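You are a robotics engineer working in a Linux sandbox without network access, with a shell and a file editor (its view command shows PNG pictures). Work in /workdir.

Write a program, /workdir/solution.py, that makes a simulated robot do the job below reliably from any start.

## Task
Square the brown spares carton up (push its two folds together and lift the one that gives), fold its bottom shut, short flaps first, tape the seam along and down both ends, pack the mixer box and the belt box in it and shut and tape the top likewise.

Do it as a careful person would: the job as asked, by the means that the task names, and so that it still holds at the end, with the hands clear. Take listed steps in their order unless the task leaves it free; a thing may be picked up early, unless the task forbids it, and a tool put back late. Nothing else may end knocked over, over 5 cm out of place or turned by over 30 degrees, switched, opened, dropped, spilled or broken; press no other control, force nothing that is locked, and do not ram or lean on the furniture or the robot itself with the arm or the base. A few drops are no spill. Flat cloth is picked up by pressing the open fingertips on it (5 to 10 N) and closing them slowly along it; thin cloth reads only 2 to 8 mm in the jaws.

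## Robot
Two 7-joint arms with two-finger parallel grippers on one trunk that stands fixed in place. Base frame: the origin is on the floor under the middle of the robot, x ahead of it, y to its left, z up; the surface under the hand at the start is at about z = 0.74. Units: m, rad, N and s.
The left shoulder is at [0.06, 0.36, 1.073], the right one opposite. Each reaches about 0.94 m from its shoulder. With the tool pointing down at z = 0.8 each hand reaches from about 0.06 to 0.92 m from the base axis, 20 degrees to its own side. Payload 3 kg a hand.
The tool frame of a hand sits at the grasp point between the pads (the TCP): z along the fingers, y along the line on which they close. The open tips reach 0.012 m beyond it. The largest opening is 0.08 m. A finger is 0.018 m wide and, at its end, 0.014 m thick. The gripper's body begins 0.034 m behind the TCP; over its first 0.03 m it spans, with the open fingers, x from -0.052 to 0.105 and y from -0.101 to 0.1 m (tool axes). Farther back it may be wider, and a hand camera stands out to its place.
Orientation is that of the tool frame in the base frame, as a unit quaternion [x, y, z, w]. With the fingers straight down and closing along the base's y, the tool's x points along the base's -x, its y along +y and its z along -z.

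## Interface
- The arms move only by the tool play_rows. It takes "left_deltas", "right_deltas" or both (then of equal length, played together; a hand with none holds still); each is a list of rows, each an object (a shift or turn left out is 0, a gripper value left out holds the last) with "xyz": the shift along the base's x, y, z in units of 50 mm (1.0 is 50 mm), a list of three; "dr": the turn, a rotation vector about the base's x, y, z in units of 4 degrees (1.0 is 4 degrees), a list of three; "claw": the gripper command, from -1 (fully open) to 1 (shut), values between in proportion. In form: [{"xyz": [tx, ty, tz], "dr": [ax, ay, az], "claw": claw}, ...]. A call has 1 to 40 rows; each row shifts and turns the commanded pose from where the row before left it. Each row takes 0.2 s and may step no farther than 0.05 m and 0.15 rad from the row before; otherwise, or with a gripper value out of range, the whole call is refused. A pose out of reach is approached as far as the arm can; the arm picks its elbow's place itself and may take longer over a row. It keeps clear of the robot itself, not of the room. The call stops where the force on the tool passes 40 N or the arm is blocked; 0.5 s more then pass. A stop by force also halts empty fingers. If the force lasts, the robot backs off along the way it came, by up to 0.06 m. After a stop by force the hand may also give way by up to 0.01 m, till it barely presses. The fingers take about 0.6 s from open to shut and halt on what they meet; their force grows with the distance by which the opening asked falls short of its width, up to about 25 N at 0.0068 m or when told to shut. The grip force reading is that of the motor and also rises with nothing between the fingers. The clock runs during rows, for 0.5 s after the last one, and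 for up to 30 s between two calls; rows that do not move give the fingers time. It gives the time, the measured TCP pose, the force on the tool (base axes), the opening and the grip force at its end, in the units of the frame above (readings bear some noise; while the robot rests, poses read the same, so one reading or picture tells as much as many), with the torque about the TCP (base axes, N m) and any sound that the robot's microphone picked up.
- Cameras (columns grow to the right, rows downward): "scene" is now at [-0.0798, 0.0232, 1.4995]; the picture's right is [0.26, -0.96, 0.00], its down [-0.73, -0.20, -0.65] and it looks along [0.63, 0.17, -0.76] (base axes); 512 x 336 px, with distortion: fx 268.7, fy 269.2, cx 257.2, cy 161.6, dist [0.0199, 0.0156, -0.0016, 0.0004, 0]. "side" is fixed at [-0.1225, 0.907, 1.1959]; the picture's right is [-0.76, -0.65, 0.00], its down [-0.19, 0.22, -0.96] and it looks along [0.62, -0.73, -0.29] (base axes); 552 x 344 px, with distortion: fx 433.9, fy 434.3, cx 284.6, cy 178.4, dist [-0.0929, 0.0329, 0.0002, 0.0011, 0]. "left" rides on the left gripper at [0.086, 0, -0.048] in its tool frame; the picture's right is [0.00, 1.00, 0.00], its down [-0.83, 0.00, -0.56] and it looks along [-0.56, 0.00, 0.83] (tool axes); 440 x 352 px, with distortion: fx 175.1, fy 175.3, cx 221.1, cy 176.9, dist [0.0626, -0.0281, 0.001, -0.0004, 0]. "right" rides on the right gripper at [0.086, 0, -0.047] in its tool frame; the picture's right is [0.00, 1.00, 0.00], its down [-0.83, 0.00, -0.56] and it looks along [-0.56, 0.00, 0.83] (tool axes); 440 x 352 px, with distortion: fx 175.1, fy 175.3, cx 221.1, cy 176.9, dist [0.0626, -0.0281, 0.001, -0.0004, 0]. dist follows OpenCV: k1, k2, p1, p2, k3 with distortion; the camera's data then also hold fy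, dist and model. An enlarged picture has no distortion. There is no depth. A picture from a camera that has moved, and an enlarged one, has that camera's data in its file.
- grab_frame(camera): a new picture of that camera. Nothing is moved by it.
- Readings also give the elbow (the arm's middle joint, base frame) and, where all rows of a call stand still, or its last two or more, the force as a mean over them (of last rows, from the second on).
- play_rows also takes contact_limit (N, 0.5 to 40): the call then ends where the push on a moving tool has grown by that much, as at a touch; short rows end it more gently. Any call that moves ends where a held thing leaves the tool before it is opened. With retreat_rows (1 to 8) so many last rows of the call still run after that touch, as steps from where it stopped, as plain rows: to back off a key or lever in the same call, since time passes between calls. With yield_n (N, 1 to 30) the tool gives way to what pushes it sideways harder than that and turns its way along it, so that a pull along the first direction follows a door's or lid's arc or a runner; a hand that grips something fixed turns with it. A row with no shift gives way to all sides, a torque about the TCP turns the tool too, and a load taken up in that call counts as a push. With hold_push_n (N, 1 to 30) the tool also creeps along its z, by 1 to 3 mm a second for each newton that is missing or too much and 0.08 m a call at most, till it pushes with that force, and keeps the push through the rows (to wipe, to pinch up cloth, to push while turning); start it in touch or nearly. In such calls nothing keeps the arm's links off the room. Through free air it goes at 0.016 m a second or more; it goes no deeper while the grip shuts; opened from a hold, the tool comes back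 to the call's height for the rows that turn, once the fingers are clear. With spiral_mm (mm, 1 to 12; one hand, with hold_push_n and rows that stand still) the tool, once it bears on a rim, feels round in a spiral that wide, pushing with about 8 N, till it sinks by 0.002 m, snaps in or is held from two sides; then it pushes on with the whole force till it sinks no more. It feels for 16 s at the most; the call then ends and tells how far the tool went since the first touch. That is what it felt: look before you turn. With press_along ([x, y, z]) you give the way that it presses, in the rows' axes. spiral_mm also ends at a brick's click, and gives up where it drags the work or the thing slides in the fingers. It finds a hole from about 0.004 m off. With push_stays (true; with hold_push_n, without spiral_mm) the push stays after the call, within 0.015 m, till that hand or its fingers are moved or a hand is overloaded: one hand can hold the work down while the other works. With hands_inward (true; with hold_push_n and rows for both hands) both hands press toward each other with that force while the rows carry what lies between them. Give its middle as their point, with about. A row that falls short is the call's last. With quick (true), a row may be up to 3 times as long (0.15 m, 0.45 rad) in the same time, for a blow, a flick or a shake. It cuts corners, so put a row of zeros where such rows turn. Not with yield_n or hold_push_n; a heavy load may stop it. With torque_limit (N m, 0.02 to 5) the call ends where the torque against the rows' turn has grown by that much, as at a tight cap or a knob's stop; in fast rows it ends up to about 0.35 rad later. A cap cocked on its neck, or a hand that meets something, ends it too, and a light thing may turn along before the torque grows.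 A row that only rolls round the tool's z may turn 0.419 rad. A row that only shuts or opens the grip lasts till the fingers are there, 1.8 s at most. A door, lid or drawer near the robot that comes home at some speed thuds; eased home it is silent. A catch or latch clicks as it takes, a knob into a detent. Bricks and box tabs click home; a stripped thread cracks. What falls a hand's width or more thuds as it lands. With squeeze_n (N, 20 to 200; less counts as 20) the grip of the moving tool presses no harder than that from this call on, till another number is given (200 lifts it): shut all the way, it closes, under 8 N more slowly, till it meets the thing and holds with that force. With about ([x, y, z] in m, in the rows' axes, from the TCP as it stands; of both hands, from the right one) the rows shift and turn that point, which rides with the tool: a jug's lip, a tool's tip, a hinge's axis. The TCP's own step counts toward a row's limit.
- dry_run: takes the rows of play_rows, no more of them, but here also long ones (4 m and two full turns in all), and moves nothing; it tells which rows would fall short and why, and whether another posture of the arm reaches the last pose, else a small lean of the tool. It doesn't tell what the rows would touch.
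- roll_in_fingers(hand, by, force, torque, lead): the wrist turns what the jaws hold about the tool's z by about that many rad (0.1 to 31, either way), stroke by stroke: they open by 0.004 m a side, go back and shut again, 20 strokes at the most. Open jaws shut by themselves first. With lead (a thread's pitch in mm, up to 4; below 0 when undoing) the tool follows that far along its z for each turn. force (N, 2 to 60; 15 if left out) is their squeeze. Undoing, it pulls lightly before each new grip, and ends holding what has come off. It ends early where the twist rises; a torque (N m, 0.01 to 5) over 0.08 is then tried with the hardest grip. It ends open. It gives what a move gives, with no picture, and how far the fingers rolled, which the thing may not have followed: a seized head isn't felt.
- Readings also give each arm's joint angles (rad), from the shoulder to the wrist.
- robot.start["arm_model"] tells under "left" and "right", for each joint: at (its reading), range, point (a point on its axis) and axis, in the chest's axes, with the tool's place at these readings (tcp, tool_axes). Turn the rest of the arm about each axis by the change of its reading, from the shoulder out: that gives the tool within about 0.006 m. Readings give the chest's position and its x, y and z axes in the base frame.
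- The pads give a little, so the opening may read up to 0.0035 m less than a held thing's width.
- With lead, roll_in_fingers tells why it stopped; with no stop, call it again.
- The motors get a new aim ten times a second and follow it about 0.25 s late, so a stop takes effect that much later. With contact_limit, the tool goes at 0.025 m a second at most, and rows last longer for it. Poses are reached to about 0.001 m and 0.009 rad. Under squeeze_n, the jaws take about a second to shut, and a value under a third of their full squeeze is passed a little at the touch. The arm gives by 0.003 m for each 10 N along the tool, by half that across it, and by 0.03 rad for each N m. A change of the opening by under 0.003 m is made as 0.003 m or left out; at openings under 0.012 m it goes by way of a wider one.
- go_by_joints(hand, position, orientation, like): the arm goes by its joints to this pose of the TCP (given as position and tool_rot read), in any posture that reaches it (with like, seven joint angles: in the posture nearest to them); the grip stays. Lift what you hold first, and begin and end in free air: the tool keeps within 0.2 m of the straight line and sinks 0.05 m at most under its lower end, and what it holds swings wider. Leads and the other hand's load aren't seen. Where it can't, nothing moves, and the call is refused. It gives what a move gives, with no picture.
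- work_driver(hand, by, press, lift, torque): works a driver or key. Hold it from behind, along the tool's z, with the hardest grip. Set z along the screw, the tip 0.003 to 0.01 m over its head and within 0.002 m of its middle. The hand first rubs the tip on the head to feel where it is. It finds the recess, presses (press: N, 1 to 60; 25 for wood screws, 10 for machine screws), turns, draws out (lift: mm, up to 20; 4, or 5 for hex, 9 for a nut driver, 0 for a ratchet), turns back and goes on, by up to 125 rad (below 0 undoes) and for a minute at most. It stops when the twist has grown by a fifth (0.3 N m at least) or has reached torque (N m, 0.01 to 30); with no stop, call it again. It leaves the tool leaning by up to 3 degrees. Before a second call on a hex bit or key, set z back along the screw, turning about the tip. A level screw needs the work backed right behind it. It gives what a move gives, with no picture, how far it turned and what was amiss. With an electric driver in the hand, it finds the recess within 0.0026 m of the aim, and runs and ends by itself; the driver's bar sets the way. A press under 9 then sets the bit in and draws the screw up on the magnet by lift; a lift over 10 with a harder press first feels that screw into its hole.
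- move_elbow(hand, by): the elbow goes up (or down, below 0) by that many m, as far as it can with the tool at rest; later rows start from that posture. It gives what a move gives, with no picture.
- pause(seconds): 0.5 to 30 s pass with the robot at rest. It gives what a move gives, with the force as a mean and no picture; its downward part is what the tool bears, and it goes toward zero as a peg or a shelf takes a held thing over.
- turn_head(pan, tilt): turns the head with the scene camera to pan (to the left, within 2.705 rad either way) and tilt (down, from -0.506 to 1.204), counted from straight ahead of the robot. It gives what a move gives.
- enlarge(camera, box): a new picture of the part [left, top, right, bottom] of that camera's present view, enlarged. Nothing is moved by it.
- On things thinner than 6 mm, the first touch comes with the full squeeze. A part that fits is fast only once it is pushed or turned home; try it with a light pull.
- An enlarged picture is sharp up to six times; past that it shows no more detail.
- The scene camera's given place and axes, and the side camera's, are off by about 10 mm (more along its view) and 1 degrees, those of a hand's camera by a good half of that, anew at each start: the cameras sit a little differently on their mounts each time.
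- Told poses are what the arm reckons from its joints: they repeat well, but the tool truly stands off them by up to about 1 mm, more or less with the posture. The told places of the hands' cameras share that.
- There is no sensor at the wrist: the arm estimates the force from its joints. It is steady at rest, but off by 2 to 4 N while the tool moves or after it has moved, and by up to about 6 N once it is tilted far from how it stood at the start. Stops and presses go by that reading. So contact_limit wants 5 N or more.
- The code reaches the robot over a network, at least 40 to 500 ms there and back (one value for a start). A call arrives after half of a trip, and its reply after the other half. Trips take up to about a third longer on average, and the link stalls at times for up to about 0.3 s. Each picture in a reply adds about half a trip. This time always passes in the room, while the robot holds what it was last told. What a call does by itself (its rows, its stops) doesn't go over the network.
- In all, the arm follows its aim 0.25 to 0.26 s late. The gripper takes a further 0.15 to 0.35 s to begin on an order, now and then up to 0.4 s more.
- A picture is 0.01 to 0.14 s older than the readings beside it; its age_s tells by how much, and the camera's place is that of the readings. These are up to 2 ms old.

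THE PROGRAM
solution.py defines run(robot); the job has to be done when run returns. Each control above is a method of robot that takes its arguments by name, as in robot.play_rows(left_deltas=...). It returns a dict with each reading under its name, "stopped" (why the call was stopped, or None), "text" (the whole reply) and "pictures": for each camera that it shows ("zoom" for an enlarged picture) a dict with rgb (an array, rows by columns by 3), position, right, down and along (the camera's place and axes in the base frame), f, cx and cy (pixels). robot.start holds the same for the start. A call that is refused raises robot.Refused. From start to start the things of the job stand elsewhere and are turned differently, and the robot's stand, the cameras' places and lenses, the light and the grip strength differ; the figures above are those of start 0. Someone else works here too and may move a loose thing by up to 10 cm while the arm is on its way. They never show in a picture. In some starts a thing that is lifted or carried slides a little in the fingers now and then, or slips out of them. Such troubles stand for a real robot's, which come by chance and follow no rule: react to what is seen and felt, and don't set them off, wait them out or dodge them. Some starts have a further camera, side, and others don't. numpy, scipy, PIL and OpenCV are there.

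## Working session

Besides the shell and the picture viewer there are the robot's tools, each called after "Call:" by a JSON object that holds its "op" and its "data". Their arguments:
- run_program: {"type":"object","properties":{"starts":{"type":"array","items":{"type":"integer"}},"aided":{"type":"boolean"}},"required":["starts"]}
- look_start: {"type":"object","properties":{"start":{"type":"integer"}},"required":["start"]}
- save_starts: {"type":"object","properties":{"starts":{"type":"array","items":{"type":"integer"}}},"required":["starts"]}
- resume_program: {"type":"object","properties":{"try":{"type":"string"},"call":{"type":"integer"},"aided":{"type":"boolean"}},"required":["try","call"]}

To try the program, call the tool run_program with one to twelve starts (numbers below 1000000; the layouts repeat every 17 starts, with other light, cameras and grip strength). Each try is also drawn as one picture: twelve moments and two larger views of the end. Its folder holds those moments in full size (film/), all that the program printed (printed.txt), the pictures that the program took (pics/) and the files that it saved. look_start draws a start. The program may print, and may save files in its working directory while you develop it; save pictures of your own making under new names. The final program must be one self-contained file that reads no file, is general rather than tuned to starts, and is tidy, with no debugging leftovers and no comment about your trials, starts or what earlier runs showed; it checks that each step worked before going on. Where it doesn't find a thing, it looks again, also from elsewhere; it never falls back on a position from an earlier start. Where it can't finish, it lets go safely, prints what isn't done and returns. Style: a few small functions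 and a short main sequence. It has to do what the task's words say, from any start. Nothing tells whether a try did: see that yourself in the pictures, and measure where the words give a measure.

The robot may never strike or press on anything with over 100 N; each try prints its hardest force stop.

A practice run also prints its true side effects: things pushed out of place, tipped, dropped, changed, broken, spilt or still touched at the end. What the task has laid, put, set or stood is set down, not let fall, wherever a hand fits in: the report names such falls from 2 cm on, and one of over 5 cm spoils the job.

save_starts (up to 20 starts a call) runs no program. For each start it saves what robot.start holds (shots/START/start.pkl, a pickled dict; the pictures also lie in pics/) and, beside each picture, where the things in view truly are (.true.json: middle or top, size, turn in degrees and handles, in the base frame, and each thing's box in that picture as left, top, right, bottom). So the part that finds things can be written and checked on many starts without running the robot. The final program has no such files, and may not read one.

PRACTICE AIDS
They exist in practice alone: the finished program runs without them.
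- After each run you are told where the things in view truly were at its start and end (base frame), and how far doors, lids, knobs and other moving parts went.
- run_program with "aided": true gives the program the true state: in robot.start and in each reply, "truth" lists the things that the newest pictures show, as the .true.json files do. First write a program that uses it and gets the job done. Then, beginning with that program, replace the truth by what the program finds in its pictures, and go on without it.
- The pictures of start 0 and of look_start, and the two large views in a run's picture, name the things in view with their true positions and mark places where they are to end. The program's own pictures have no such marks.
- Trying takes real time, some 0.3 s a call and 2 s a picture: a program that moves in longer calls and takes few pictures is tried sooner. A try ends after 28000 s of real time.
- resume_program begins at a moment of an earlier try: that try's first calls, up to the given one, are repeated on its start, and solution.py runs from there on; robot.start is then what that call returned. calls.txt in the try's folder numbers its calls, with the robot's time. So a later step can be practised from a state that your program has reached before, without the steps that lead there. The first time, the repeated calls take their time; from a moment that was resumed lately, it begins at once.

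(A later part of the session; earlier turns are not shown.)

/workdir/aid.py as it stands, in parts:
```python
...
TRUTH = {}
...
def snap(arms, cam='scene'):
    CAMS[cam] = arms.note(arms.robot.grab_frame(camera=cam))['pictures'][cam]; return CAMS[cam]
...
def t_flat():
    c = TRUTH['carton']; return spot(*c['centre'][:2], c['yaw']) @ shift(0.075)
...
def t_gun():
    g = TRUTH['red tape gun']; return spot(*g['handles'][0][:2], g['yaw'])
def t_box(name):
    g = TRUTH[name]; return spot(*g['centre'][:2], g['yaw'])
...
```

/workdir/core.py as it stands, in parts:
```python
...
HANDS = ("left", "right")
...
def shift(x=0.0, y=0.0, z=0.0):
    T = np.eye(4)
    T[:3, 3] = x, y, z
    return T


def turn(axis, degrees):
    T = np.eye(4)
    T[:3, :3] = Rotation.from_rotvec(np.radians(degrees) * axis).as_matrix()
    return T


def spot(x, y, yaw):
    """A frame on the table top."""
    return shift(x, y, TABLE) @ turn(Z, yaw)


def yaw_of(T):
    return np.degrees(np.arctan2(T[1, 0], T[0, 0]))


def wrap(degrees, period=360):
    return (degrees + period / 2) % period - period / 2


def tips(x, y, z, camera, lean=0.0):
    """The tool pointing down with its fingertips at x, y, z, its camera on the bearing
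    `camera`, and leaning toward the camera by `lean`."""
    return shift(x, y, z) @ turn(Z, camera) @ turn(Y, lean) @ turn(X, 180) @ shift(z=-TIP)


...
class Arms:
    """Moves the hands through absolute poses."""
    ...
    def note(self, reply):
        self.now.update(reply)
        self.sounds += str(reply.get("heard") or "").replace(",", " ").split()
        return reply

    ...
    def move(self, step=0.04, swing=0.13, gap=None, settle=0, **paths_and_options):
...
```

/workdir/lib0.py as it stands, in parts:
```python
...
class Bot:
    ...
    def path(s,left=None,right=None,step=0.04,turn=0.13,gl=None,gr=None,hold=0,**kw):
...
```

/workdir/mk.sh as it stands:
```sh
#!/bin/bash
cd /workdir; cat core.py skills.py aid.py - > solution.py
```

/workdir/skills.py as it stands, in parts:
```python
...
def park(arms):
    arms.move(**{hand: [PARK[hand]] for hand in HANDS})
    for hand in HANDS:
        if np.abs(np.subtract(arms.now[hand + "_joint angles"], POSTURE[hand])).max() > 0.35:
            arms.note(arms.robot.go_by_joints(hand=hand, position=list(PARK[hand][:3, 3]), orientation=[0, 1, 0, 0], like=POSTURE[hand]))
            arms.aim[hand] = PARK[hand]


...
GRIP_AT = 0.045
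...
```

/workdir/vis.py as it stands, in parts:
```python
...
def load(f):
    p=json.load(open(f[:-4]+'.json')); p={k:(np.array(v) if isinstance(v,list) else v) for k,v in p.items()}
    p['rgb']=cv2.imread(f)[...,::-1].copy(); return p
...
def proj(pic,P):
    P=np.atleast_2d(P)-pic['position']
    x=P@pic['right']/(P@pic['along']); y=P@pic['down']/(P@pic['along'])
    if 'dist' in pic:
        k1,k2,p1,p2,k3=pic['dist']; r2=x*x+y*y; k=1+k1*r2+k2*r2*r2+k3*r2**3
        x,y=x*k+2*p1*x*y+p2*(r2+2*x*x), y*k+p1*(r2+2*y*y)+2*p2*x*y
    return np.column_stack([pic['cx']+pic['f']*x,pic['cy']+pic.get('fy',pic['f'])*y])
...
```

Call:
{"op": "resume_program", "data": {"try": "046_start1", "call": 169}}

```text
start 1: the program ran to its end; ended at 569 s after 19 calls; force stops 0; side effects: sc carton back top is still touched; sc gun is still touched; picture: runs/047_start1/film.png
truly, at the start (base frame, m): brown spares carton middle [0.585, -0.035, 0.742], turned -90.0 degrees; mixer box middle [0.559, 0.243, 0.759], turned 63.0 degrees; brown spares carton inside top [0.54, -0.035, 0.818], turned -90.0 degrees; belt box middle [0.736, 0.246, 0.757], turned 80.0 degrees; brown spares carton back wall middle [0.585, -0.185, 0.751], turned to 178.0 degrees (shut 90.0, open 0.0); brown spares carton back top flap middle [0.674, -0.185, 0.751], turned to 0.0 degrees (shut 90.0, open 0.0); brown spares carton right wall middle [0.585, -0.22, 0.744], turned to 2.0 degrees (shut 90.0, open 0.0); brown spares carton right top flap middle [0.67, -0.22, 0.744], turned to -0.0 degrees (shut 90.0, open 0.0); brown spares carton back bottom flap middle [0.496, -0.185, 0.751], turned to 0.0 degrees (shut 90.0, open 0.0); brown spares carton front top flap middle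 [0.674, -0.035, 0.742], turned to 0.0 degrees (shut 90.0, open 0.0); brown spares carton left wall middle [0.585, 0.0, 0.748], turned to 2.0 degrees (shut 90.0, open 0.0); brown spares carton right bottom flap middle [0.5, -0.22, 0.744], turned to -0.0 degrees (shut 90.0, open 0.0); brown spares carton left top flap middle [0.67, 0.0, 0.748], turned to 0.0 degrees (shut 90.0, open 0.0); brown spares carton front bottom flap middle [0.496, -0.035, 0.742], turned to 0.0 degrees (shut 90.0, open 0.0); brown spares carton left bottom flap middle [0.5, 0.0, 0.748], turned to 0.0 degrees (shut 90.0, open 0.0); red tape gun middle [0.619, -0.436, 0.769], turned 10.0 degrees
truly, at the end (base frame, m): brown spares carton middle [0.597, -0.185, 0.792], turned -160.0 degrees; brown spares carton back top flap middle [0.554, -0.078, 0.843], turned to 90.2 degrees (shut 90.0, open 0.0); brown spares carton back wall middle [0.541, -0.042, 0.792], turned to 91.0 degrees (shut 90.0, open 0.0); red tape gun middle [0.412, -0.171, 0.928], turned 21.0 degrees; brown spares carton left top flap middle [0.638, -0.088, 0.839], turned to 89.9 degrees (shut 90.0, open 0.0); brown spares carton front top flap middle [0.583, -0.149, 0.843], turned to 90.2 degrees (shut 90.0, open 0.0); brown spares carton right top flap middle [0.5, -0.139, 0.839], turned to 89.9 degrees (shut 90.0, open 0.0); brown spares carton front bottom flap middle [0.583, -0.149, 0.742], turned to 90.0 degrees (shut 90.0, open 0.0); brown spares carton right bottom flap middle [0.5, -0.139, 0.745], turned to 89.7 degrees (shut 90.0, open 0.0); brown spares carton right wall middle [0.464, -0.152, 0.792], turned to 89.0 degrees (shut 90.0, open 0.0); leaflet middle [0.999, -0.11, 0.873], turned -90.0 degrees
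truly, parts that move: brown spares carton back wall turns from 90 (shut) to 0 (open) degrees: 178 at the start, 90.9 to 178 on the way, 91 at the end; brown spares carton back top flap turns from 90 (shut) to 0 (open) degrees: 0 at the start, 0 to 90.3 on the way, 90.2 at the end; brown spares carton right wall turns from 90 (shut) to 0 (open) degrees: 2 at the start, 2 to 89.1 on the way, 89 at the end; brown spares carton right top flap turns from 90 (shut) to 0 (open) degrees: -0 at the start, -0 to 90.1 on the way, 89.9 at the end; brown spares carton back bottom flap turns from 90 (shut) to 0 (open) degrees: 0 at the start, 0 to 0 on the way, 0 at the end; brown spares carton front top flap turns from 90 (shut) to 0 (open) degrees: 0 at the start, 0 to 90.3 on the way, 90.2 at the end; brown spares carton left wall turns from 90 (shut) to 0 (open) degrees: 2 at the start, 2 to 2 on the way, 2 at the end; brown spares carton right bottom flap turns from 90 (shut) to 0 (open) degrees: -0 at the start, -0 to 89.7 on the way, 89.7 at the end
start roller [-126.8    1.   -10.3] F [ 1.  -0.5 -3.6] 0.0218 LF [-1.  4. 15.] 
bear 1.0 roller [-125.3    0.7  -12.9] F [-4.7 -0.6 -3. ] 0.022 LF [-0.  4. 15.]  rip
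18 roller [-125.8    0.6  -18.9] F [-4.2 -0.2 -2.9] 0.022 LF [-0.  4. 15.] 
24 roller [-125.3    0.5  -24.3] F [-4.  -0.6 -2.7] 0.022 LF [-0.  4. 15.]  rip
30 roller [-125.7    0.5  -29.7] F [-3.2 -0.2 -3.4] 0.022 LF [-0.  3. 15.] 
36 roller [-125.7    0.8  -36.2] F [-3.9 -0.9 -2.8] 0.022 LF [-0.  3. 15.] 
42 roller [-125.4    0.9  -42.3] F [-2.8 -0.1 -2.8] 0.022 LF [-0.  3. 15.]  rip
48 roller [-125.4    0.6  -47.4] F [-3.4  0.5 -2.6] 0.022 LF [ 0.  3. 15.] 
54 roller [-125.6    0.3  -54. ] F [-2.2  1.5 -3.7] 0.022 LF [-0.  3. 14.]  snap rip
60 roller [-125.4   -0.2  -59.8] F [-2.4 -0.3 -3.5] 0.022 LF [ 0.  3. 14.] 
66 roller [-125.4    0.2  -66.5] F [-2.8  0.1 -3.8] 0.022 LF [ 0.  3. 14.]  rip
56 roller [-125.2   -0.6  -65.2] F [-3.9 -0.2 -2.9] 0.022 LF [ 0.  3. 14.] 
53 roller [-124.8   -0.5  -65. ] F [-2.1 -1.4 -5.8] 0.022 LF [ 0.  3. 15.] 
50 roller [-124.9   -0.4  -65. ] F [-3.5  0.2 -4.4] 0.022 LF [ 0.  3. 14.] 
47 roller [-124.7   -0.6  -65.8] F [-3.  -1.5 -3.7] 0.022 LF [ 0.  3. 15.] 
44 roller [-124.6   -0.6  -65. ] F [-2.5 -0.2 -5. ] 0.022 LF [-0.  4. 15.]  snap
41 roller [-125.8    0.2  -63.9] F [-7.1  0.  -1.9] 0.022 LF [ 0.  3. 14.] 
38 roller [-127.5    0.4  -63.4] F [-12.8  -3.2   3.5] 0.0221 LF [ 2.  2. 13.] 
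35 roller [-128.3    1.5  -62.7] F [-14.   -0.7   5.5] 0.0223 LF [ 4.  0. 13.]
```

```bash
cd /workdir
cat > /tmp/c1.py <<'E'
import sys; sys.path.insert(0,'/workdir')
import numpy as np, cv2, json
from vis import *; from layouts import L
import glob
print(set(tuple(t['foot_top_z']) for T in L.values() for k,t in T.items() if k=='mixer box'))
def px(p,P):
    uv=proj(p,np.array(P)).round().astype(int); h,w=p['rgb'].shape[:2]
    ok=(uv[:,0]>=0)&(uv[:,0]<w)&(uv[:,1]>=0)&(uv[:,1]<h); uv=uv[ok]
    return np.median(p['rgb'][uv[:,1],uv[:,0]],axis=0) if len(uv) else None
for i in range(17):
    s='%2d'%i
    for cam in ('scene','left','right'):
        p=load('shots/%d/pics/000_%s.png'%(i,cam)); im=cv2.GaussianBlur(p['rgb'],(0,0),1.5).astype(float)
        hsv=cv2.cvtColor(im.astype(np.uint8),cv2.COLOR_RGB2HSV)
        blue=(hsv[...,0]>95)&(hsv[...,0]<125)&(hsv[...,1]>50)&(hsv[...,2]>50)
        c=L[i].get('brown spares carton',{'centre':[0.42,-0.04,0.74],'yaw':-80}); a=np.radians(c['yaw'])
        P=[[c['centre'][0]+(0.075+u)*np.cos(a)-v*np.sin(a),c['centre'][1]+(0.075+u)*np.sin(a)+v*np.cos(a),0.748] for u in np.linspace(-.12,.12,7) for v in np.linspace(-.07,.07,5)]
        k=px(p,P); s+=' | %-15s %-15s'%(np.median(im[blue],axis=0).astype(int), None if k is None else k.astype(int))
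    print(s)
E
python3 /tmp/c1.py; python3 -c "
import cv2,json
f='runs/041_start1/pics/223_zoom'; print(cv2.imread(f+'.png').shape, json.load(open(f+'.json')))
f='runs/046_start1/pics/245_zoom'; print(cv2.imread(f+'.png').shape, json.load(open(f+'.json')))
print(json.load(open('shots/1/pics/000_left.json')))"
```

```text
{(0.74, 0.778)}
 0 | [ 56  79 110]   [141 114  80]   | [ 60  87 121]   [143 118  84]   | [ 72  96 129]   [172 135  92]  
 1 | [ 64  81 105]   [147 109  72]   | [ 52  74 103]   [127 100  71]   | [ 59  80 107]   [143 112  76]  
 2 | [ 63  95 140]   [148 130  98]   | [ 67  96 136]   [175 147 106]   | [ 62  89 128]   [145 122  88]  
 3 | [ 71  98 139]   [161 131  94]   | [ 72  97 141]   [162 128  96]   | [ 75 101 138]   [169 136  95]  
 4 | [ 65  82 106]   [149 109  71]   | [ 56  75 100]   [128  98  65]   | [ 58  77 102]   [136 104  69]  
 5 | [ 54  75 103]   [126 100  69]   | [ 58  79 106]   [140 108  73]   | [ 60  77 101]   [140 105  69]  
 6 | [ 56  75 104]   [138 107  76]   | [43 58 83]      [108  83  58]   | [ 58  76 104]   [142 106  73]  
 7 | [57 73 94]      [144 106  68]   | [ 64  85 112]   [154 119  79]   | [47 62 83]      [115  86  56]  
 8 | [ 60  80 108]   [142 109  74]   | [ 61  76 102]   [138  99  66]   | [ 64  86 115]   [146 112  75]  
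 9 | [48 66 92]      [131 103  72]   | [50 69 96]      [51 74 79]      | [44 67 98]      [122 103  75]  
10 | [49 64 89]      [117  86  59]   | [52 70 97]      [135 105  74]   | [51 69 95]      [130 100  69]  
11 | [ 65  87 121]   [151 119  84]   | [ 65  89 125]   [117 109  92]   | [ 70  95 131]   [160 128  94]  
12 | [ 67  86 113]   [186 139  88]   | [ 61  79 104]   [189 142  91]   | [ 61  80 107]   [163 124  80]  
13 | [50 67 91]      [135 102  69]   | [59 75 99]      [163 118  76]   | [ 61  80 108]   [166 125  84]  
14 | [ 59  75 103]   [128  96  67]   | [ 71  92 130]   [163 122  89]   | [ 66  84 114]   [133 101  72]  
15 | [ 66  88 113]   [156 120  78]   | [ 63  87 116]   [146 117  77]   | [ 60  80 105]   [145 110  73]  
16 | [ 75  99 135]   [163 129  90]   | [ 73  96 133]   [ 71  93 129]   | [ 66  91 130]   [152 125  90]  
(333, 512, 3) {'position': [-0.0738, 0.0031, 1.5036], 'right': [0.0338, -0.9994, 0.0], 'down': [-0.7279, -0.0246, -0.6852], 'along': [0.6848, 0.0232, -0.7283], 'f': 1034.6, 'cx': 109.1, 'cy': 179.7, 'age_s': 0.031}
(351, 440, 3) {'position': [0.7966, -0.0709, 0.9224], 'right': [0.1706, -0.9853, 0.0028], 'down': [-0.7662, -0.1309, 0.6292], 'along': [-0.6196, -0.1095, -0.7772], 'f': 447.3, 'cx': 263.2, 'cy': 114.0, 'age_s': 0.046}
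{'position': [0.4031, 0.2845, 1.0553], 'right': [0.004, 1.0, 0.0003], 'down': [0.8277, -0.0035, 0.5611], 'along': [0.5611, -0.002, -0.8277], 'f': 175.1, 'cx': 221.1, 'cy': 176.9, 'fy': 175.3, 'dist': [0.0626, -0.0281, 0.001, -0.0004, 0], 'model': 'radial', 'age_s': 0.028}
```

```bash
cd /workdir && ./mk.sh <<'E'
import pickle
def box_of(pic,T,r):
    P = T[:3, 3] - pic['position']; d = P @ pic['along']; f = pic['f']
    u, v, k = pic['cx'] + f * (P @ pic['right']) / d, pic['cy'] + f * (P @ pic['down']) / d, r * f / d; h, w = pic['rgb'].shape[:2]
    return [int(max(0, u - k * w/h)), int(max(0, v - k)), int(min(w, u + k * w/h)), int(min(h, v + k))]
def run(robot):
    arms=Arms(robot); D={}
    park(arms); arms.note(robot.turn_head(pan=-0.1,tilt=0.85)); base=snap(arms); D['base']=base
    en=lambda cam,box: arms.note(robot.enlarge(camera=cam,box=box))['pictures']['zoom']
    D['wide']=en('scene',box_of(base,spot(0.57,-0.1,0),0.42))
    F=t_flat(); D['flat']=en('scene',box_of(base,F,0.2))
    D['gun']=en('scene',box_of(base,t_gun()@shift(0.08),0.15))
    for n in ('mixer box','belt box'): D[n]=en('scene',box_of(base,t_box(n),0.1))
    D['truth']=dict(TRUTH)
    P=spot(*F[:2,3],0)
    for i,(l,r) in enumerate([(tips(0.0,0.13,0.27,90),tips(0,-0.13,0.27,270)),(tips(-0.07,0.15,0.22,170),tips(-0.07,-0.15,0.22,190))]):
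        arms.move(left=[P@l],right=[P@r],settle=1)
        for h in HANDS: D[h+str(i)]=en(h,[0,0,440,352])
    arms.move(right=[t_gun()@tips(GRIP_AT,0,0.12,180)],left=[t_box('mixer box')@turn(Z,180*(abs(wrap(yaw_of(t_box('mixer box'))-110))>90))@tips(0,0,0.12,0,-14)],settle=1)
    for h in HANDS: D[h+'2']=en(h,[0,0,440,352])
    D['truth2']=dict(TRUTH)
    pickle.dump(D,open('data.pkl','wb'))
E
```

```text
(no output)
```

Call:
{"op": "run_program", "data": {"starts": [17,19,26,30,31,29], "aided": true}}

```text
start 17: the program ran to its end; ended at 19 s after 18 calls; force stops 0; side effects: none; picture: runs/048_start17/film.png
truly, at the start (base frame, m): brown spares carton middle [0.586, -0.001, 0.742], turned -15.0 degrees; mixer box middle [0.657, 0.243, 0.759], turned -178.0 degrees; brown spares carton inside top [0.575, -0.044, 0.818], turned -15.0 degrees; belt box middle [0.441, 0.292, 0.757], turned 155.0 degrees; red tape gun middle [0.54, -0.276, 0.769], turned 8.0 degrees; brown spares carton left bottom flap middle [0.531, -0.074, 0.748], turned to 0.0 degrees (shut 90.0, open 0.0); brown spares carton front bottom flap middle [0.564, -0.087, 0.742], turned to 0.0 degrees (shut 90.0, open 0.0); brown spares carton left wall middle [0.553, 0.008, 0.748], turned to 2.0 degrees (shut 90.0, open 0.0); brown spares carton back bottom flap middle [0.708, -0.126, 0.751], turned to 0.0 degrees (shut 90.0, open 0.0); brown spares carton back wall middle [0.731, -0.04, 0.751], turned to 178.0 degrees (shut 90.0, open 0.0); brown spares carton left top flap middle [0.574, 0.09, 0.748], turned to 0.0 degrees (shut 90.0, open 0.0); brown spares carton front top flap middle [0.609, 0.085, 0.742], turned to 0.0 degrees (shut 90.0, open 0.0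); brown spares carton back top flap middle [0.754, 0.046, 0.751], turned to 0.0 degrees (shut 90.0, open 0.0)
truly, at the end (base frame, m): brown spares carton middle [0.586, -0.001, 0.742], turned -15.0 degrees; mixer box middle [0.657, 0.243, 0.759], turned -178.0 degrees; brown spares carton inside top [0.575, -0.044, 0.818], turned -15.0 degrees; belt box middle [0.441, 0.292, 0.757], turned 155.0 degrees; red tape gun middle [0.54, -0.276, 0.769], turned 8.0 degrees; brown spares carton front top flap middle [0.609, 0.085, 0.742], turned to 0.0 degrees (shut 90.0, open 0.0); brown spares carton left top flap middle [0.574, 0.09, 0.748], turned to 0.0 degrees (shut 90.0, open 0.0); brown spares carton back top flap middle [0.754, 0.046, 0.751], turned to 0.0 degrees (shut 90.0, open 0.0); brown spares carton front bottom flap middle [0.564, -0.087, 0.742], turned to 0.0 degrees (shut 90.0, open 0.0); brown spares carton left bottom flap middle [0.531, -0.074, 0.748], turned to 0.0 degrees (shut 90.0, open 0.0); brown spares carton left wall middle [0.553, 0.008, 0.748], turned to 2.0 degrees (shut 90.0, open 0.0); brown spares carton back bottom flap middle [0.708, -0.126, 0.751], turned to 0.0 degrees (shut 90.0, open 0.0); brown spares carton back wall middle [0.731, -0.04, 0.751], turned to 178.0 degrees (shut 90.0, open 0.0); brown spares carton right bottom flap middle [0.743, -0.131, 0.744], turned to -0.0 degrees (shut 90.0, open 0.0); invoice binder middle [0.99, 0.48, 0.865], turned -90.0 degrees; leaflet middle [1.021, 0.044, 0.873], turned -92.0 degrees
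truly, parts that move: brown spares carton left bottom flap turns from 90 (shut) to 0 (open) degrees: 0 at the start, 0 to 0 on the way, 0 at the end; brown spares carton front bottom flap turns from 90 (shut) to 0 (open) degrees: 0 at the start, 0 to 0 on the way, 0 at the end; brown spares carton left wall turns from 90 (shut) to 0 (open) degrees: 2 at the start, 2 to 2 on the way, 2 at the end; brown spares carton back bottom flap turns from 90 (shut) to 0 (open) degrees: 0 at the start, 0 to 0 on the way, 0 at the end; brown spares carton back wall turns from 90 (shut) to 0 (open) degrees: 178 at the start, 178 to 178 on the way, 178 at the end; brown spares carton left top flap turns from 90 (shut) to 0 (open) degrees: 0 at the start, 0 to 0 on the way, 0 at the end; brown spares carton front top flap turns from 90 (shut) to 0 (open) degrees: 0 at the start, 0 to 0 on the way, 0 at the end; brown spares carton back top flap turns from 90 (shut) to 0 (open) degrees: 0 at the start, 0 to 0 on the way, 0 at the end

start 19: the program ran to its end; ended at 20 s after 18 calls; force stops 0; side effects: none; picture: runs/048_start19/film.png
truly, at the start (base frame, m): brown spares carton middle [0.646, 0.01, 0.742], turned -83.0 degrees; mixer box middle [0.466, 0.143, 0.759], turned 94.0 degrees; brown spares carton inside top [0.602, 0.004, 0.818], turned -83.0 degrees; belt box middle [0.589, 0.247, 0.757], turned 57.0 degrees; brown spares carton back bottom flap middle [0.575, -0.15, 0.751], turned to 0.0 degrees (shut 90.0, open 0.0); brown spares carton right bottom flap middle [0.583, -0.184, 0.744], turned to -0.0 degrees (shut 90.0, open 0.0); brown spares carton back wall middle [0.663, -0.139, 0.751], turned to 178.0 degrees (shut 90.0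, open 0.0); brown spares carton right wall middle [0.667, -0.174, 0.744], turned to 2.0 degrees (shut 90.0, open 0.0); brown spares carton front bottom flap middle [0.558, -0.001, 0.742], turned to 0.0 degrees (shut 90.0, open 0.0); brown spares carton left bottom flap middle [0.558, 0.035, 0.748], turned to 0.0 degrees (shut 90.0, open 0.0); red tape gun middle [0.666, -0.377, 0.769], turned 24.0 degrees; brown spares carton back top flap middle [0.752, -0.129, 0.751], turned to 0.0 degrees (shut 90.0, open 0.0); brown spares carton right top flap middle [0.752, -0.164, 0.744], turned to -0.0 degrees (shut 90.0, open 0.0); brown spares carton left wall middle [0.642, 0.045, 0.748], turned to 2.0 degrees (shut 90.0, open 0.0); brown spares carton front top flap middle [0.734, 0.02, 0.742], turned to 0.0 degrees (shut 90.0, open 0.0); brown spares carton left top flap middle [0.726, 0.054, 0.748], turned to 0.0 degrees (shut 90.0, open 0.0)
truly, at the end (base frame, m): brown spares carton middle [0.646, 0.01, 0.742], turned -83.0 degrees; mixer box middle [0.466, 0.143, 0.759], turned 94.0 degrees; brown spares carton inside top [0.602, 0.004, 0.818], turned -83.0 degrees; belt box middle [0.589, 0.247, 0.757], turned 57.0 degrees; red tape gun middle [0.666, -0.377, 0.769], turned 24.0 degrees; brown spares carton left bottom flap middle [0.558, 0.035, 0.748], turned to 0.0 degrees (shut 90.0, open 0.0); brown spares carton front bottom flap middle [0.558, -0.001, 0.742], turned to 0.0 degrees (shut 90.0, open 0.0); brown spares carton left wall middle [0.642, 0.045, 0.748], turned to 2.0 degrees (shut 90.0, open 0.0); brown spares carton right bottom flap middle [0.583, -0.184, 0.744], turned to -0.0 degrees (shut 90.0, open 0.0); brown spares carton right wall middle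 [0.667, -0.174, 0.744], turned to 2.0 degrees (shut 90.0, open 0.0); brown spares carton back bottom flap middle [0.575, -0.15, 0.751], turned to 0.0 degrees (shut 90.0, open 0.0); brown spares carton back wall middle [0.663, -0.139, 0.751], turned to 178.0 degrees (shut 90.0, open 0.0); brown spares carton left top flap middle [0.726, 0.054, 0.748], turned to 0.0 degrees (shut 90.0, open 0.0); brown spares carton right top flap middle [0.752, -0.164, 0.744], turned to -0.0 degrees (shut 90.0, open 0.0); brown spares carton front top flap middle [0.734, 0.02, 0.742], turned to 0.0 degrees (shut 90.0, open 0.0); brown spares carton back top flap middle [0.752, -0.129, 0.751], turned to 0.0 degrees (shut 90.0, open 0.0)
truly, parts that move: brown spares carton back bottom flap turns from 90 (shut) to 0 (open) degrees: 0 at the start, 0 to 0 on the way, 0 at the end; brown spares carton right bottom flap turns from 90 (shut) to 0 (open) degrees: -0 at the start, -0 to -0 on the way, -0 at the end; brown spares carton back wall turns from 90 (shut) to 0 (open) degrees: 178 at the start, 178 to 178 on the way, 178 at the end; brown spares carton right wall turns from 90 (shut) to 0 (open) degrees: 2 at the start, 2 to 2 on the way, 2 at the end; brown spares carton front bottom flap turns from 90 (shut) to 0 (open) degrees: 0 at the start, 0 to 0 on the way, 0 at the end; brown spares carton left bottom flap turns from 90 (shut) to 0 (open) degrees: 0 at the start, 0 to 0 on the way, 0 at the end; brown spares carton back top flap turns from 90 (shut) to 0 (open) degrees: 0 at the start, 0 to 0 on the way, 0 at the end; brown spares carton right top flap turns from 90 (shut) to 0 (open) degrees: -0 at the start, -0 to -0 on the way, -0 at the end

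start 26: the program ran to its end; ended at 16 s after 18 calls; force stops 0; side effects: none; picture: runs/048_start26/film.png
truly, at the start (base frame, m): brown spares carton middle [0.428, -0.067, 0.742], turned -80.0 degrees; mixer box middle [0.647, 0.173, 0.759], turned 5.0 degrees; brown spares carton inside top [0.384, -0.075, 0.818], turned -80.0 degrees; belt box middle [0.475, 0.134, 0.757], turned 120.0 degrees; brown spares carton back top flap middle [0.542, -0.199, 0.751], turned to 0.0 degrees (shut 90.0, open 0.0); brown spares carton right top flap middle [0.544, -0.234, 0.744], turned to -0.0 degrees (shut 90.0, open 0.0); brown spares carton back wall middle [0.454, -0.215, 0.751], turned to 178.0 degrees (shut 90.0, open 0.0); brown spares carton right wall middle [0.461, -0.249, 0.744], turned to 2.0 degrees (shut 90.0, open 0.0); brown spares carton front top flap middle [0.516, -0.051, 0.742], turned to 0.0 degrees (shut 90.0, open 0.0); brown spares carton left top flap middle [0.506, -0.018, 0.748], turned to 0.0 degrees (shut 90.0, open 0.0); leaflet middle [0.871, -0.038, 0.873], turned -103.0 degrees; red tape gun middle [0.521, -0.449, 0.769], turned 34.0 degrees; brown spares carton left wall middle [0.422, -0.032, 0.748], turned to 2.0 degrees (shut 90.0, open 0.0); brown spares carton back bottom flap middle [0.367, -0.23, 0.751], turned to 0.0 degrees (shut 90.0, open 0.0); brown spares carton right bottom flap middle [0.377, -0.264, 0.744], turned to -0.0 degrees (shut 90.0, open 0.0); brown spares carton front bottom flap middle [0.341, -0.083, 0.742], turned to 0.0 degrees (shut 90.0, open 0.0)
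truly, at the end (base frame, m): brown spares carton middle [0.428, -0.067, 0.742], turned -80.0 degrees; mixer box middle [0.647, 0.173, 0.759], turned 5.0 degrees; brown spares carton inside top [0.384, -0.075, 0.818], turned -80.0 degrees; belt box middle [0.475, 0.134, 0.757], turned 120.0 degrees; red tape gun middle [0.521, -0.449, 0.769], turned 34.0 degrees; brown spares carton left top flap middle [0.506, -0.018, 0.748], turned to 0.0 degrees (shut 90.0, open 0.0); brown spares carton right wall middle [0.461, -0.249, 0.744], turned to 2.0 degrees (shut 90.0, open 0.0); brown spares carton right bottom flap middle [0.377, -0.264, 0.744], turned to -0.0 degrees (shut 90.0, open 0.0); brown spares carton right top flap middle [0.544, -0.234, 0.744], turned to -0.0 degrees (shut 90.0, open 0.0); brown spares carton front top flap middle [0.516, -0.051, 0.742], turned to 0.0 degrees (shut 90.0, open 0.0); leaflet middle [0.871, -0.038, 0.873], turned -103.0 degrees; brown spares carton back wall middle [0.454, -0.215, 0.751], turned to 178.0 degrees (shut 90.0, open 0.0); brown spares carton back bottom flap middle [0.367, -0.23, 0.751], turned to 0.0 degrees (shut 90.0, open 0.0); brown spares carton back top flap middle [0.542, -0.199, 0.751], turned to 0.0 degrees (shut 90.0, open 0.0); brown spares carton left wall middle [0.422, -0.032, 0.748], turned to 2.0 degrees (shut 90.0, open 0.0); invoice binder middle [0.94, 0.43, 0.865], turned -90.0 degrees
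truly, parts that move: brown spares carton back top flap turns from 90 (shut) to 0 (open) degrees: 0 at the start, 0 to 0 on the way, 0 at the end; brown spares carton right top flap turns from 90 (shut) to 0 (open) degrees: -0 at the start, -0 to -0 on the way, -0 at the end; brown spares carton back wall turns from 90 (shut) to 0 (open) degrees: 178 at the start, 178 to 178 on the way, 178 at the end; brown spares carton right wall turns from 90 (shut) to 0 (open) degrees: 2 at the start, 2 to 2 on the way, 2 at the end; brown spares carton front top flap turns from 90 (shut) to 0 (open) degrees: 0 at the start, 0 to 0 on the way, 0 at the end; brown spares carton left top flap turns from 90 (shut) to 0 (open) degrees: 0 at the start, 0 to 0 on the way, 0 at the end; brown spares carton left wall turns from 90 (shut) to 0 (open) degrees: 2 at the start, 2 to 2 on the way, 2 at the end; brown spares carton back bottom flap turns from 90 (shut) to 0 (open) degrees: 0 at the start, 0 to 0 on the way, 0 at the end

start 30: the program ran to its end; ended at 14 s after 18 calls; force stops 0; side effects: none; picture: runs/048_start30/film.png
truly, at the start (base frame, m): brown spares carton middle [0.599, -0.154, 0.742], turned -80.0 degrees; mixer box middle [0.665, 0.068, 0.759], turned -23.0 degrees; brown spares carton inside top [0.555, -0.162, 0.818], turned -80.0 degrees; belt box middle [0.795, -0.121, 0.757], turned -169.0 degrees; brown spares carton back bottom flap middle [0.537, -0.317, 0.751], turned to 0.0 degrees (shut 90.0, open 0.0); brown spares carton back wall middle [0.624, -0.302, 0.751], turned to 178.0 degrees (shut 90.0, open 0.0); brown spares carton front bottom flap middle [0.511, -0.169, 0.742], turned to 0.0 degrees (shut 90.0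, open 0.0); brown spares carton left bottom flap middle [0.509, -0.134, 0.748], turned to 0.0 degrees (shut 90.0, open 0.0); brown spares carton left wall middle [0.593, -0.12, 0.748], turned to 2.0 degrees (shut 90.0, open 0.0); brown spares carton back top flap middle [0.712, -0.287, 0.751], turned to 0.0 degrees (shut 90.0, open 0.0); brown spares carton front top flap middle [0.687, -0.139, 0.742], turned to 0.0 degrees (shut 90.0, open 0.0); brown spares carton left top flap middle [0.677, -0.105, 0.748], turned to 0.0 degrees (shut 90.0, open 0.0); red tape gun middle [0.692, -0.549, 0.769], turned 9.0 degrees
truly, at the end (base frame, m): brown spares carton middle [0.599, -0.154, 0.742], turned -80.0 degrees; mixer box middle [0.665, 0.068, 0.759], turned -23.0 degrees; brown spares carton inside top [0.555, -0.162, 0.818], turned -80.0 degrees; belt box middle [0.795, -0.121, 0.757], turned -169.0 degrees; red tape gun middle [0.692, -0.549, 0.769], turned 9.0 degrees; brown spares carton left top flap middle [0.677, -0.105, 0.748], turned to 0.0 degrees (shut 90.0, open 0.0); brown spares carton left wall middle [0.593, -0.12, 0.748], turned to 2.0 degrees (shut 90.0, open 0.0); brown spares carton front top flap middle [0.687, -0.139, 0.742], turned to 0.0 degrees (shut 90.0, open 0.0); brown spares carton right wall middle [0.63, -0.337, 0.744], turned to 2.0 degrees (shut 90.0, open 0.0); brown spares carton right bottom flap middle [0.547, -0.351, 0.744], turned to -0.0 degrees (shut 90.0, open 0.0); brown spares carton left bottom flap middle [0.509, -0.134, 0.748], turned to 0.0 degrees (shut 90.0, open 0.0); brown spares carton right top flap middle [0.714, -0.322, 0.744], turned to -0.0 degrees (shut 90.0, open 0.0); brown spares carton back wall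 middle [0.624, -0.302, 0.751], turned to 178.0 degrees (shut 90.0, open 0.0); brown spares carton back bottom flap middle [0.537, -0.317, 0.751], turned to 0.0 degrees (shut 90.0, open 0.0); brown spares carton front bottom flap middle [0.511, -0.169, 0.742], turned to 0.0 degrees (shut 90.0, open 0.0); brown spares carton back top flap middle [0.712, -0.287, 0.751], turned to 0.0 degrees (shut 90.0, open 0.0)
truly, parts that move: brown spares carton back bottom flap turns from 90 (shut) to 0 (open) degrees: 0 at the start, 0 to 0 on the way, 0 at the end; brown spares carton back wall turns from 90 (shut) to 0 (open) degrees: 178 at the start, 178 to 178 on the way, 178 at the end; brown spares carton front bottom flap turns from 90 (shut) to 0 (open) degrees: 0 at the start, 0 to 0 on the way, 0 at the end; brown spares carton left bottom flap turns from 90 (shut) to 0 (open) degrees: 0 at the start, 0 to 0 on the way, 0 at the end; brown spares carton left wall turns from 90 (shut) to 0 (open) degrees: 2 at the start, 2 to 2 on the way, 2 at the end; brown spares carton back top flap turns from 90 (shut) to 0 (open) degrees: 0 at the start, 0 to 0 on the way, 0 at the end; brown spares carton front top flap turns from 90 (shut) to 0 (open) degrees: 0 at the start, 0 to 0 on the way, 0 at the end; brown spares carton left top flap turns from 90 (shut) to 0 (open) degrees: 0 at the start, 0 to 0 on the way, 0 at the end

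start 31: the program ran to its end; ended at 16 s after 18 calls; force stops 0; side effects: none; picture: runs/048_start31/film.png
truly, at the start (base frame, m): brown spares carton middle [0.374, -0.12, 0.742], turned -94.0 degrees; mixer box middle [0.304, 0.115, 0.759], turned -85.0 degrees; brown spares carton inside top [0.33, -0.117, 0.818], turned -94.0 degrees; belt box middle [0.557, 0.059, 0.757], turned 164.0 degrees; brown spares carton back top flap middle [0.453, -0.275, 0.751], turned to 0.0 degrees (shut 90.0, open 0.0); brown spares carton back wall middle [0.365, -0.269, 0.751], turned to 178.0 degrees (shut 90.0, open 0.0); brown spares carton front top flap middle [0.463, -0.125, 0.742], turned to 0.0 degrees (shut 90.0, open 0.0); red tape gun middle [0.486, -0.48, 0.769], turned 23.0 degrees; brown spares carton back bottom flap middle [0.276, -0.263, 0.751], turned to 0.0 degrees (shut 90.0, open 0.0); brown spares carton left top flap middle [0.461, -0.09, 0.748], turned to 0.0 degrees (shut 90.0, open 0.0); brown spares carton left wall middle [0.377, -0.085, 0.748], turned to 2.0 degrees (shut 90.0, open 0.0); brown spares carton front bottom flap middle [0.286, -0.114, 0.742], turned to 0.0 degrees (shut 90.0, open 0.0); brown spares carton left bottom flap middle [0.292, -0.079, 0.748], turned to 0.0 degrees (shut 90.0, open 0.0); invoice binder middle [0.89, 0.33, 0.865], turned -90.0 degrees; leaflet middle [0.845, -0.136, 0.873], turned -87.0 degrees
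truly, at the end (base frame, m): brown spares carton middle [0.374, -0.12, 0.742], turned -94.0 degrees; mixer box middle [0.304, 0.115, 0.759], turned -85.0 degrees; brown spares carton inside top [0.33, -0.117, 0.818], turned -94.0 degrees; belt box middle [0.557, 0.059, 0.757], turned 164.0 degrees; red tape gun middle [0.486, -0.48, 0.769], turned 23.0 degrees; brown spares carton left bottom flap middle [0.292, -0.079, 0.748], turned to 0.0 degrees (shut 90.0, open 0.0); brown spares carton right top flap middle [0.447, -0.31, 0.744], turned to -0.0 degrees (shut 90.0, open 0.0); brown spares carton left wall middle [0.377, -0.085, 0.748], turned to 2.0 degrees (shut 90.0, open 0.0); brown spares carton right wall middle [0.362, -0.304, 0.744], turned to 2.0 degrees (shut 90.0, open 0.0); brown spares carton front bottom flap middle [0.286, -0.114, 0.742], turned to 0.0 degrees (shut 90.0, open 0.0); brown spares carton back top flap middle [0.453, -0.275, 0.751], turned to 0.0 degrees (shut 90.0, open 0.0); brown spares carton back wall middle [0.365, -0.269, 0.751], turned to 178.0 degrees (shut 90.0, open 0.0); brown spares carton left top flap middle [0.461, -0.09, 0.748], turned to 0.0 degrees (shut 90.0, open 0.0); brown spares carton right bottom flap middle [0.277, -0.299, 0.744], turned to -0.0 degrees (shut 90.0, open 0.0); brown spares carton front top flap middle [0.463, -0.125, 0.742], turned to 0.0 degrees (shut 90.0, open 0.0); brown spares carton back bottom flap middle [0.276, -0.263, 0.751], turned to 0.0 degrees (shut 90.0, open 0.0)
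truly, parts that move: brown spares carton back top flap turns from 90 (shut) to 0 (open) degrees: 0 at the start, 0 to 0 on the way, 0 at the end; brown spares carton back wall turns from 90 (shut) to 0 (open) degrees: 178 at the start, 178 to 178 on the way, 178 at the end; brown spares carton front top flap turns from 90 (shut) to 0 (open) degrees: 0 at the start, 0 to 0 on the way, 0 at the end; brown spares carton back bottom flap turns from 90 (shut) to 0 (open) degrees: 0 at the start, 0 to 0 on the way, 0 at the end; brown spares carton left top flap turns from 90 (shut) to 0 (open) degrees: 0 at the start, 0 to 0 on the way, 0 at the end; brown spares carton left wall turns from 90 (shut) to 0 (open) degrees: 2 at the start, 2 to 2 on the way, 2 at the end; brown spares carton front bottom flap turns from 90 (shut) to 0 (open) degrees: 0 at the start, 0 to 0 on the way, 0 at the end; brown spares carton left bottom flap turns from 90 (shut) to 0 (open) degrees: 0 at the start, 0 to 0 on the way, 0 at the end

start 29: the program ran to its end; ended at 15 s after 18 calls; force stops 0; side effects: none; picture: runs/048_start29/film.png
truly, at the start (base frame, m): brown spares carton middle [0.531, -0.146, 0.742], turned -90.0 degrees; mixer box middle [0.371, 0.06, 0.759], turned 103.0 degrees; brown spares carton inside top [0.487, -0.146, 0.818], turned -90.0 degrees; belt box middle [0.551, 0.077, 0.757], turned 134.0 degrees; brown spares carton back wall middle [0.53, -0.296, 0.751], turned to 178.0 degrees (shut 90.0, open 0.0); brown spares carton back bottom flap middle [0.441, -0.295, 0.751], turned to 0.0 degrees (shut 90.0, open 0.0); brown spares carton right wall middle [0.53, -0.331, 0.744], turned to 2.0 degrees (shut 90.0, open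 0.0); brown spares carton right bottom flap middle [0.445, -0.33, 0.744], turned to -0.0 degrees (shut 90.0, open 0.0); brown spares carton back top flap middle [0.619, -0.296, 0.751], turned to 0.0 degrees (shut 90.0, open 0.0); brown spares carton right top flap middle [0.615, -0.332, 0.744], turned to -0.0 degrees (shut 90.0, open 0.0); brown spares carton front bottom flap middle [0.443, -0.145, 0.742], turned to 0.0 degrees (shut 90.0, open 0.0); brown spares carton left wall middle [0.532, -0.111, 0.748], turned to 2.0 degrees (shut 90.0, open 0.0); brown spares carton left bottom flap middle [0.447, -0.11, 0.748], turned to 0.0 degrees (shut 90.0, open 0.0); brown spares carton front top flap middle [0.62, -0.147, 0.742], turned to 0.0 degrees (shut 90.0, open 0.0); brown spares carton left top flap middle [0.617, -0.111, 0.748], turned to 0.0 degrees (shut 90.0, open 0.0); invoice binder middle [0.89, 0.33, 0.865], turned -90.0 degrees
truly, at the end (base frame, m): brown spares carton middle [0.531, -0.146, 0.742], turned -90.0 degrees; mixer box middle [0.371, 0.06, 0.759], turned 103.0 degrees; brown spares carton inside top [0.487, -0.146, 0.818], turned -90.0 degrees; belt box middle [0.551, 0.077, 0.757], turned 134.0 degrees; red tape gun middle [0.584, -0.531, 0.769], turned 6.0 degrees; brown spares carton left bottom flap middle [0.447, -0.11, 0.748], turned to 0.0 degrees (shut 90.0, open 0.0); brown spares carton front bottom flap middle [0.443, -0.145, 0.742], turned to 0.0 degrees (shut 90.0, open 0.0); brown spares carton right wall middle [0.53, -0.331, 0.744], turned to 2.0 degrees (shut 90.0, open 0.0); brown spares carton left wall middle [0.532, -0.111, 0.748], turned to 2.0 degrees (shut 90.0, open 0.0); brown spares carton right top flap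 middle [0.615, -0.332, 0.744], turned to -0.0 degrees (shut 90.0, open 0.0); brown spares carton right bottom flap middle [0.445, -0.33, 0.744], turned to -0.0 degrees (shut 90.0, open 0.0); brown spares carton back wall middle [0.53, -0.296, 0.751], turned to 178.0 degrees (shut 90.0, open 0.0); brown spares carton back top flap middle [0.619, -0.296, 0.751], turned to 0.0 degrees (shut 90.0, open 0.0); brown spares carton back bottom flap middle [0.441, -0.295, 0.751], turned to 0.0 degrees (shut 90.0, open 0.0); brown spares carton left top flap middle [0.617, -0.111, 0.748], turned to 0.0 degrees (shut 90.0, open 0.0); brown spares carton front top flap middle [0.62, -0.147, 0.742], turned to 0.0 degrees (shut 90.0, open 0.0)
truly, parts that move: brown spares carton back wall turns from 90 (shut) to 0 (open) degrees: 178 at the start, 178 to 178 on the way, 178 at the end; brown spares carton back bottom flap turns from 90 (shut) to 0 (open) degrees: 0 at the start, 0 to 0 on the way, 0 at the end; brown spares carton right wall turns from 90 (shut) to 0 (open) degrees: 2 at the start, 2 to 2 on the way, 2 at the end; brown spares carton right bottom flap turns from 90 (shut) to 0 (open) degrees: -0 at the start, -0 to -0 on the way, -0 at the end; brown spares carton back top flap turns from 90 (shut) to 0 (open) degrees: 0 at the start, 0 to 0 on the way, 0 at the end; brown spares carton right top flap turns from 90 (shut) to 0 (open) degrees: -0 at the start, -0 to -0 on the way, -0 at the end; brown spares carton front bottom flap turns from 90 (shut) to 0 (open) degrees: 0 at the start, 0 to 0 on the way, 0 at the end; brown spares carton left wall turns from 90 (shut) to 0 (open) degrees: 2 at the start, 2 to 2 on the way, 2 at the end
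```

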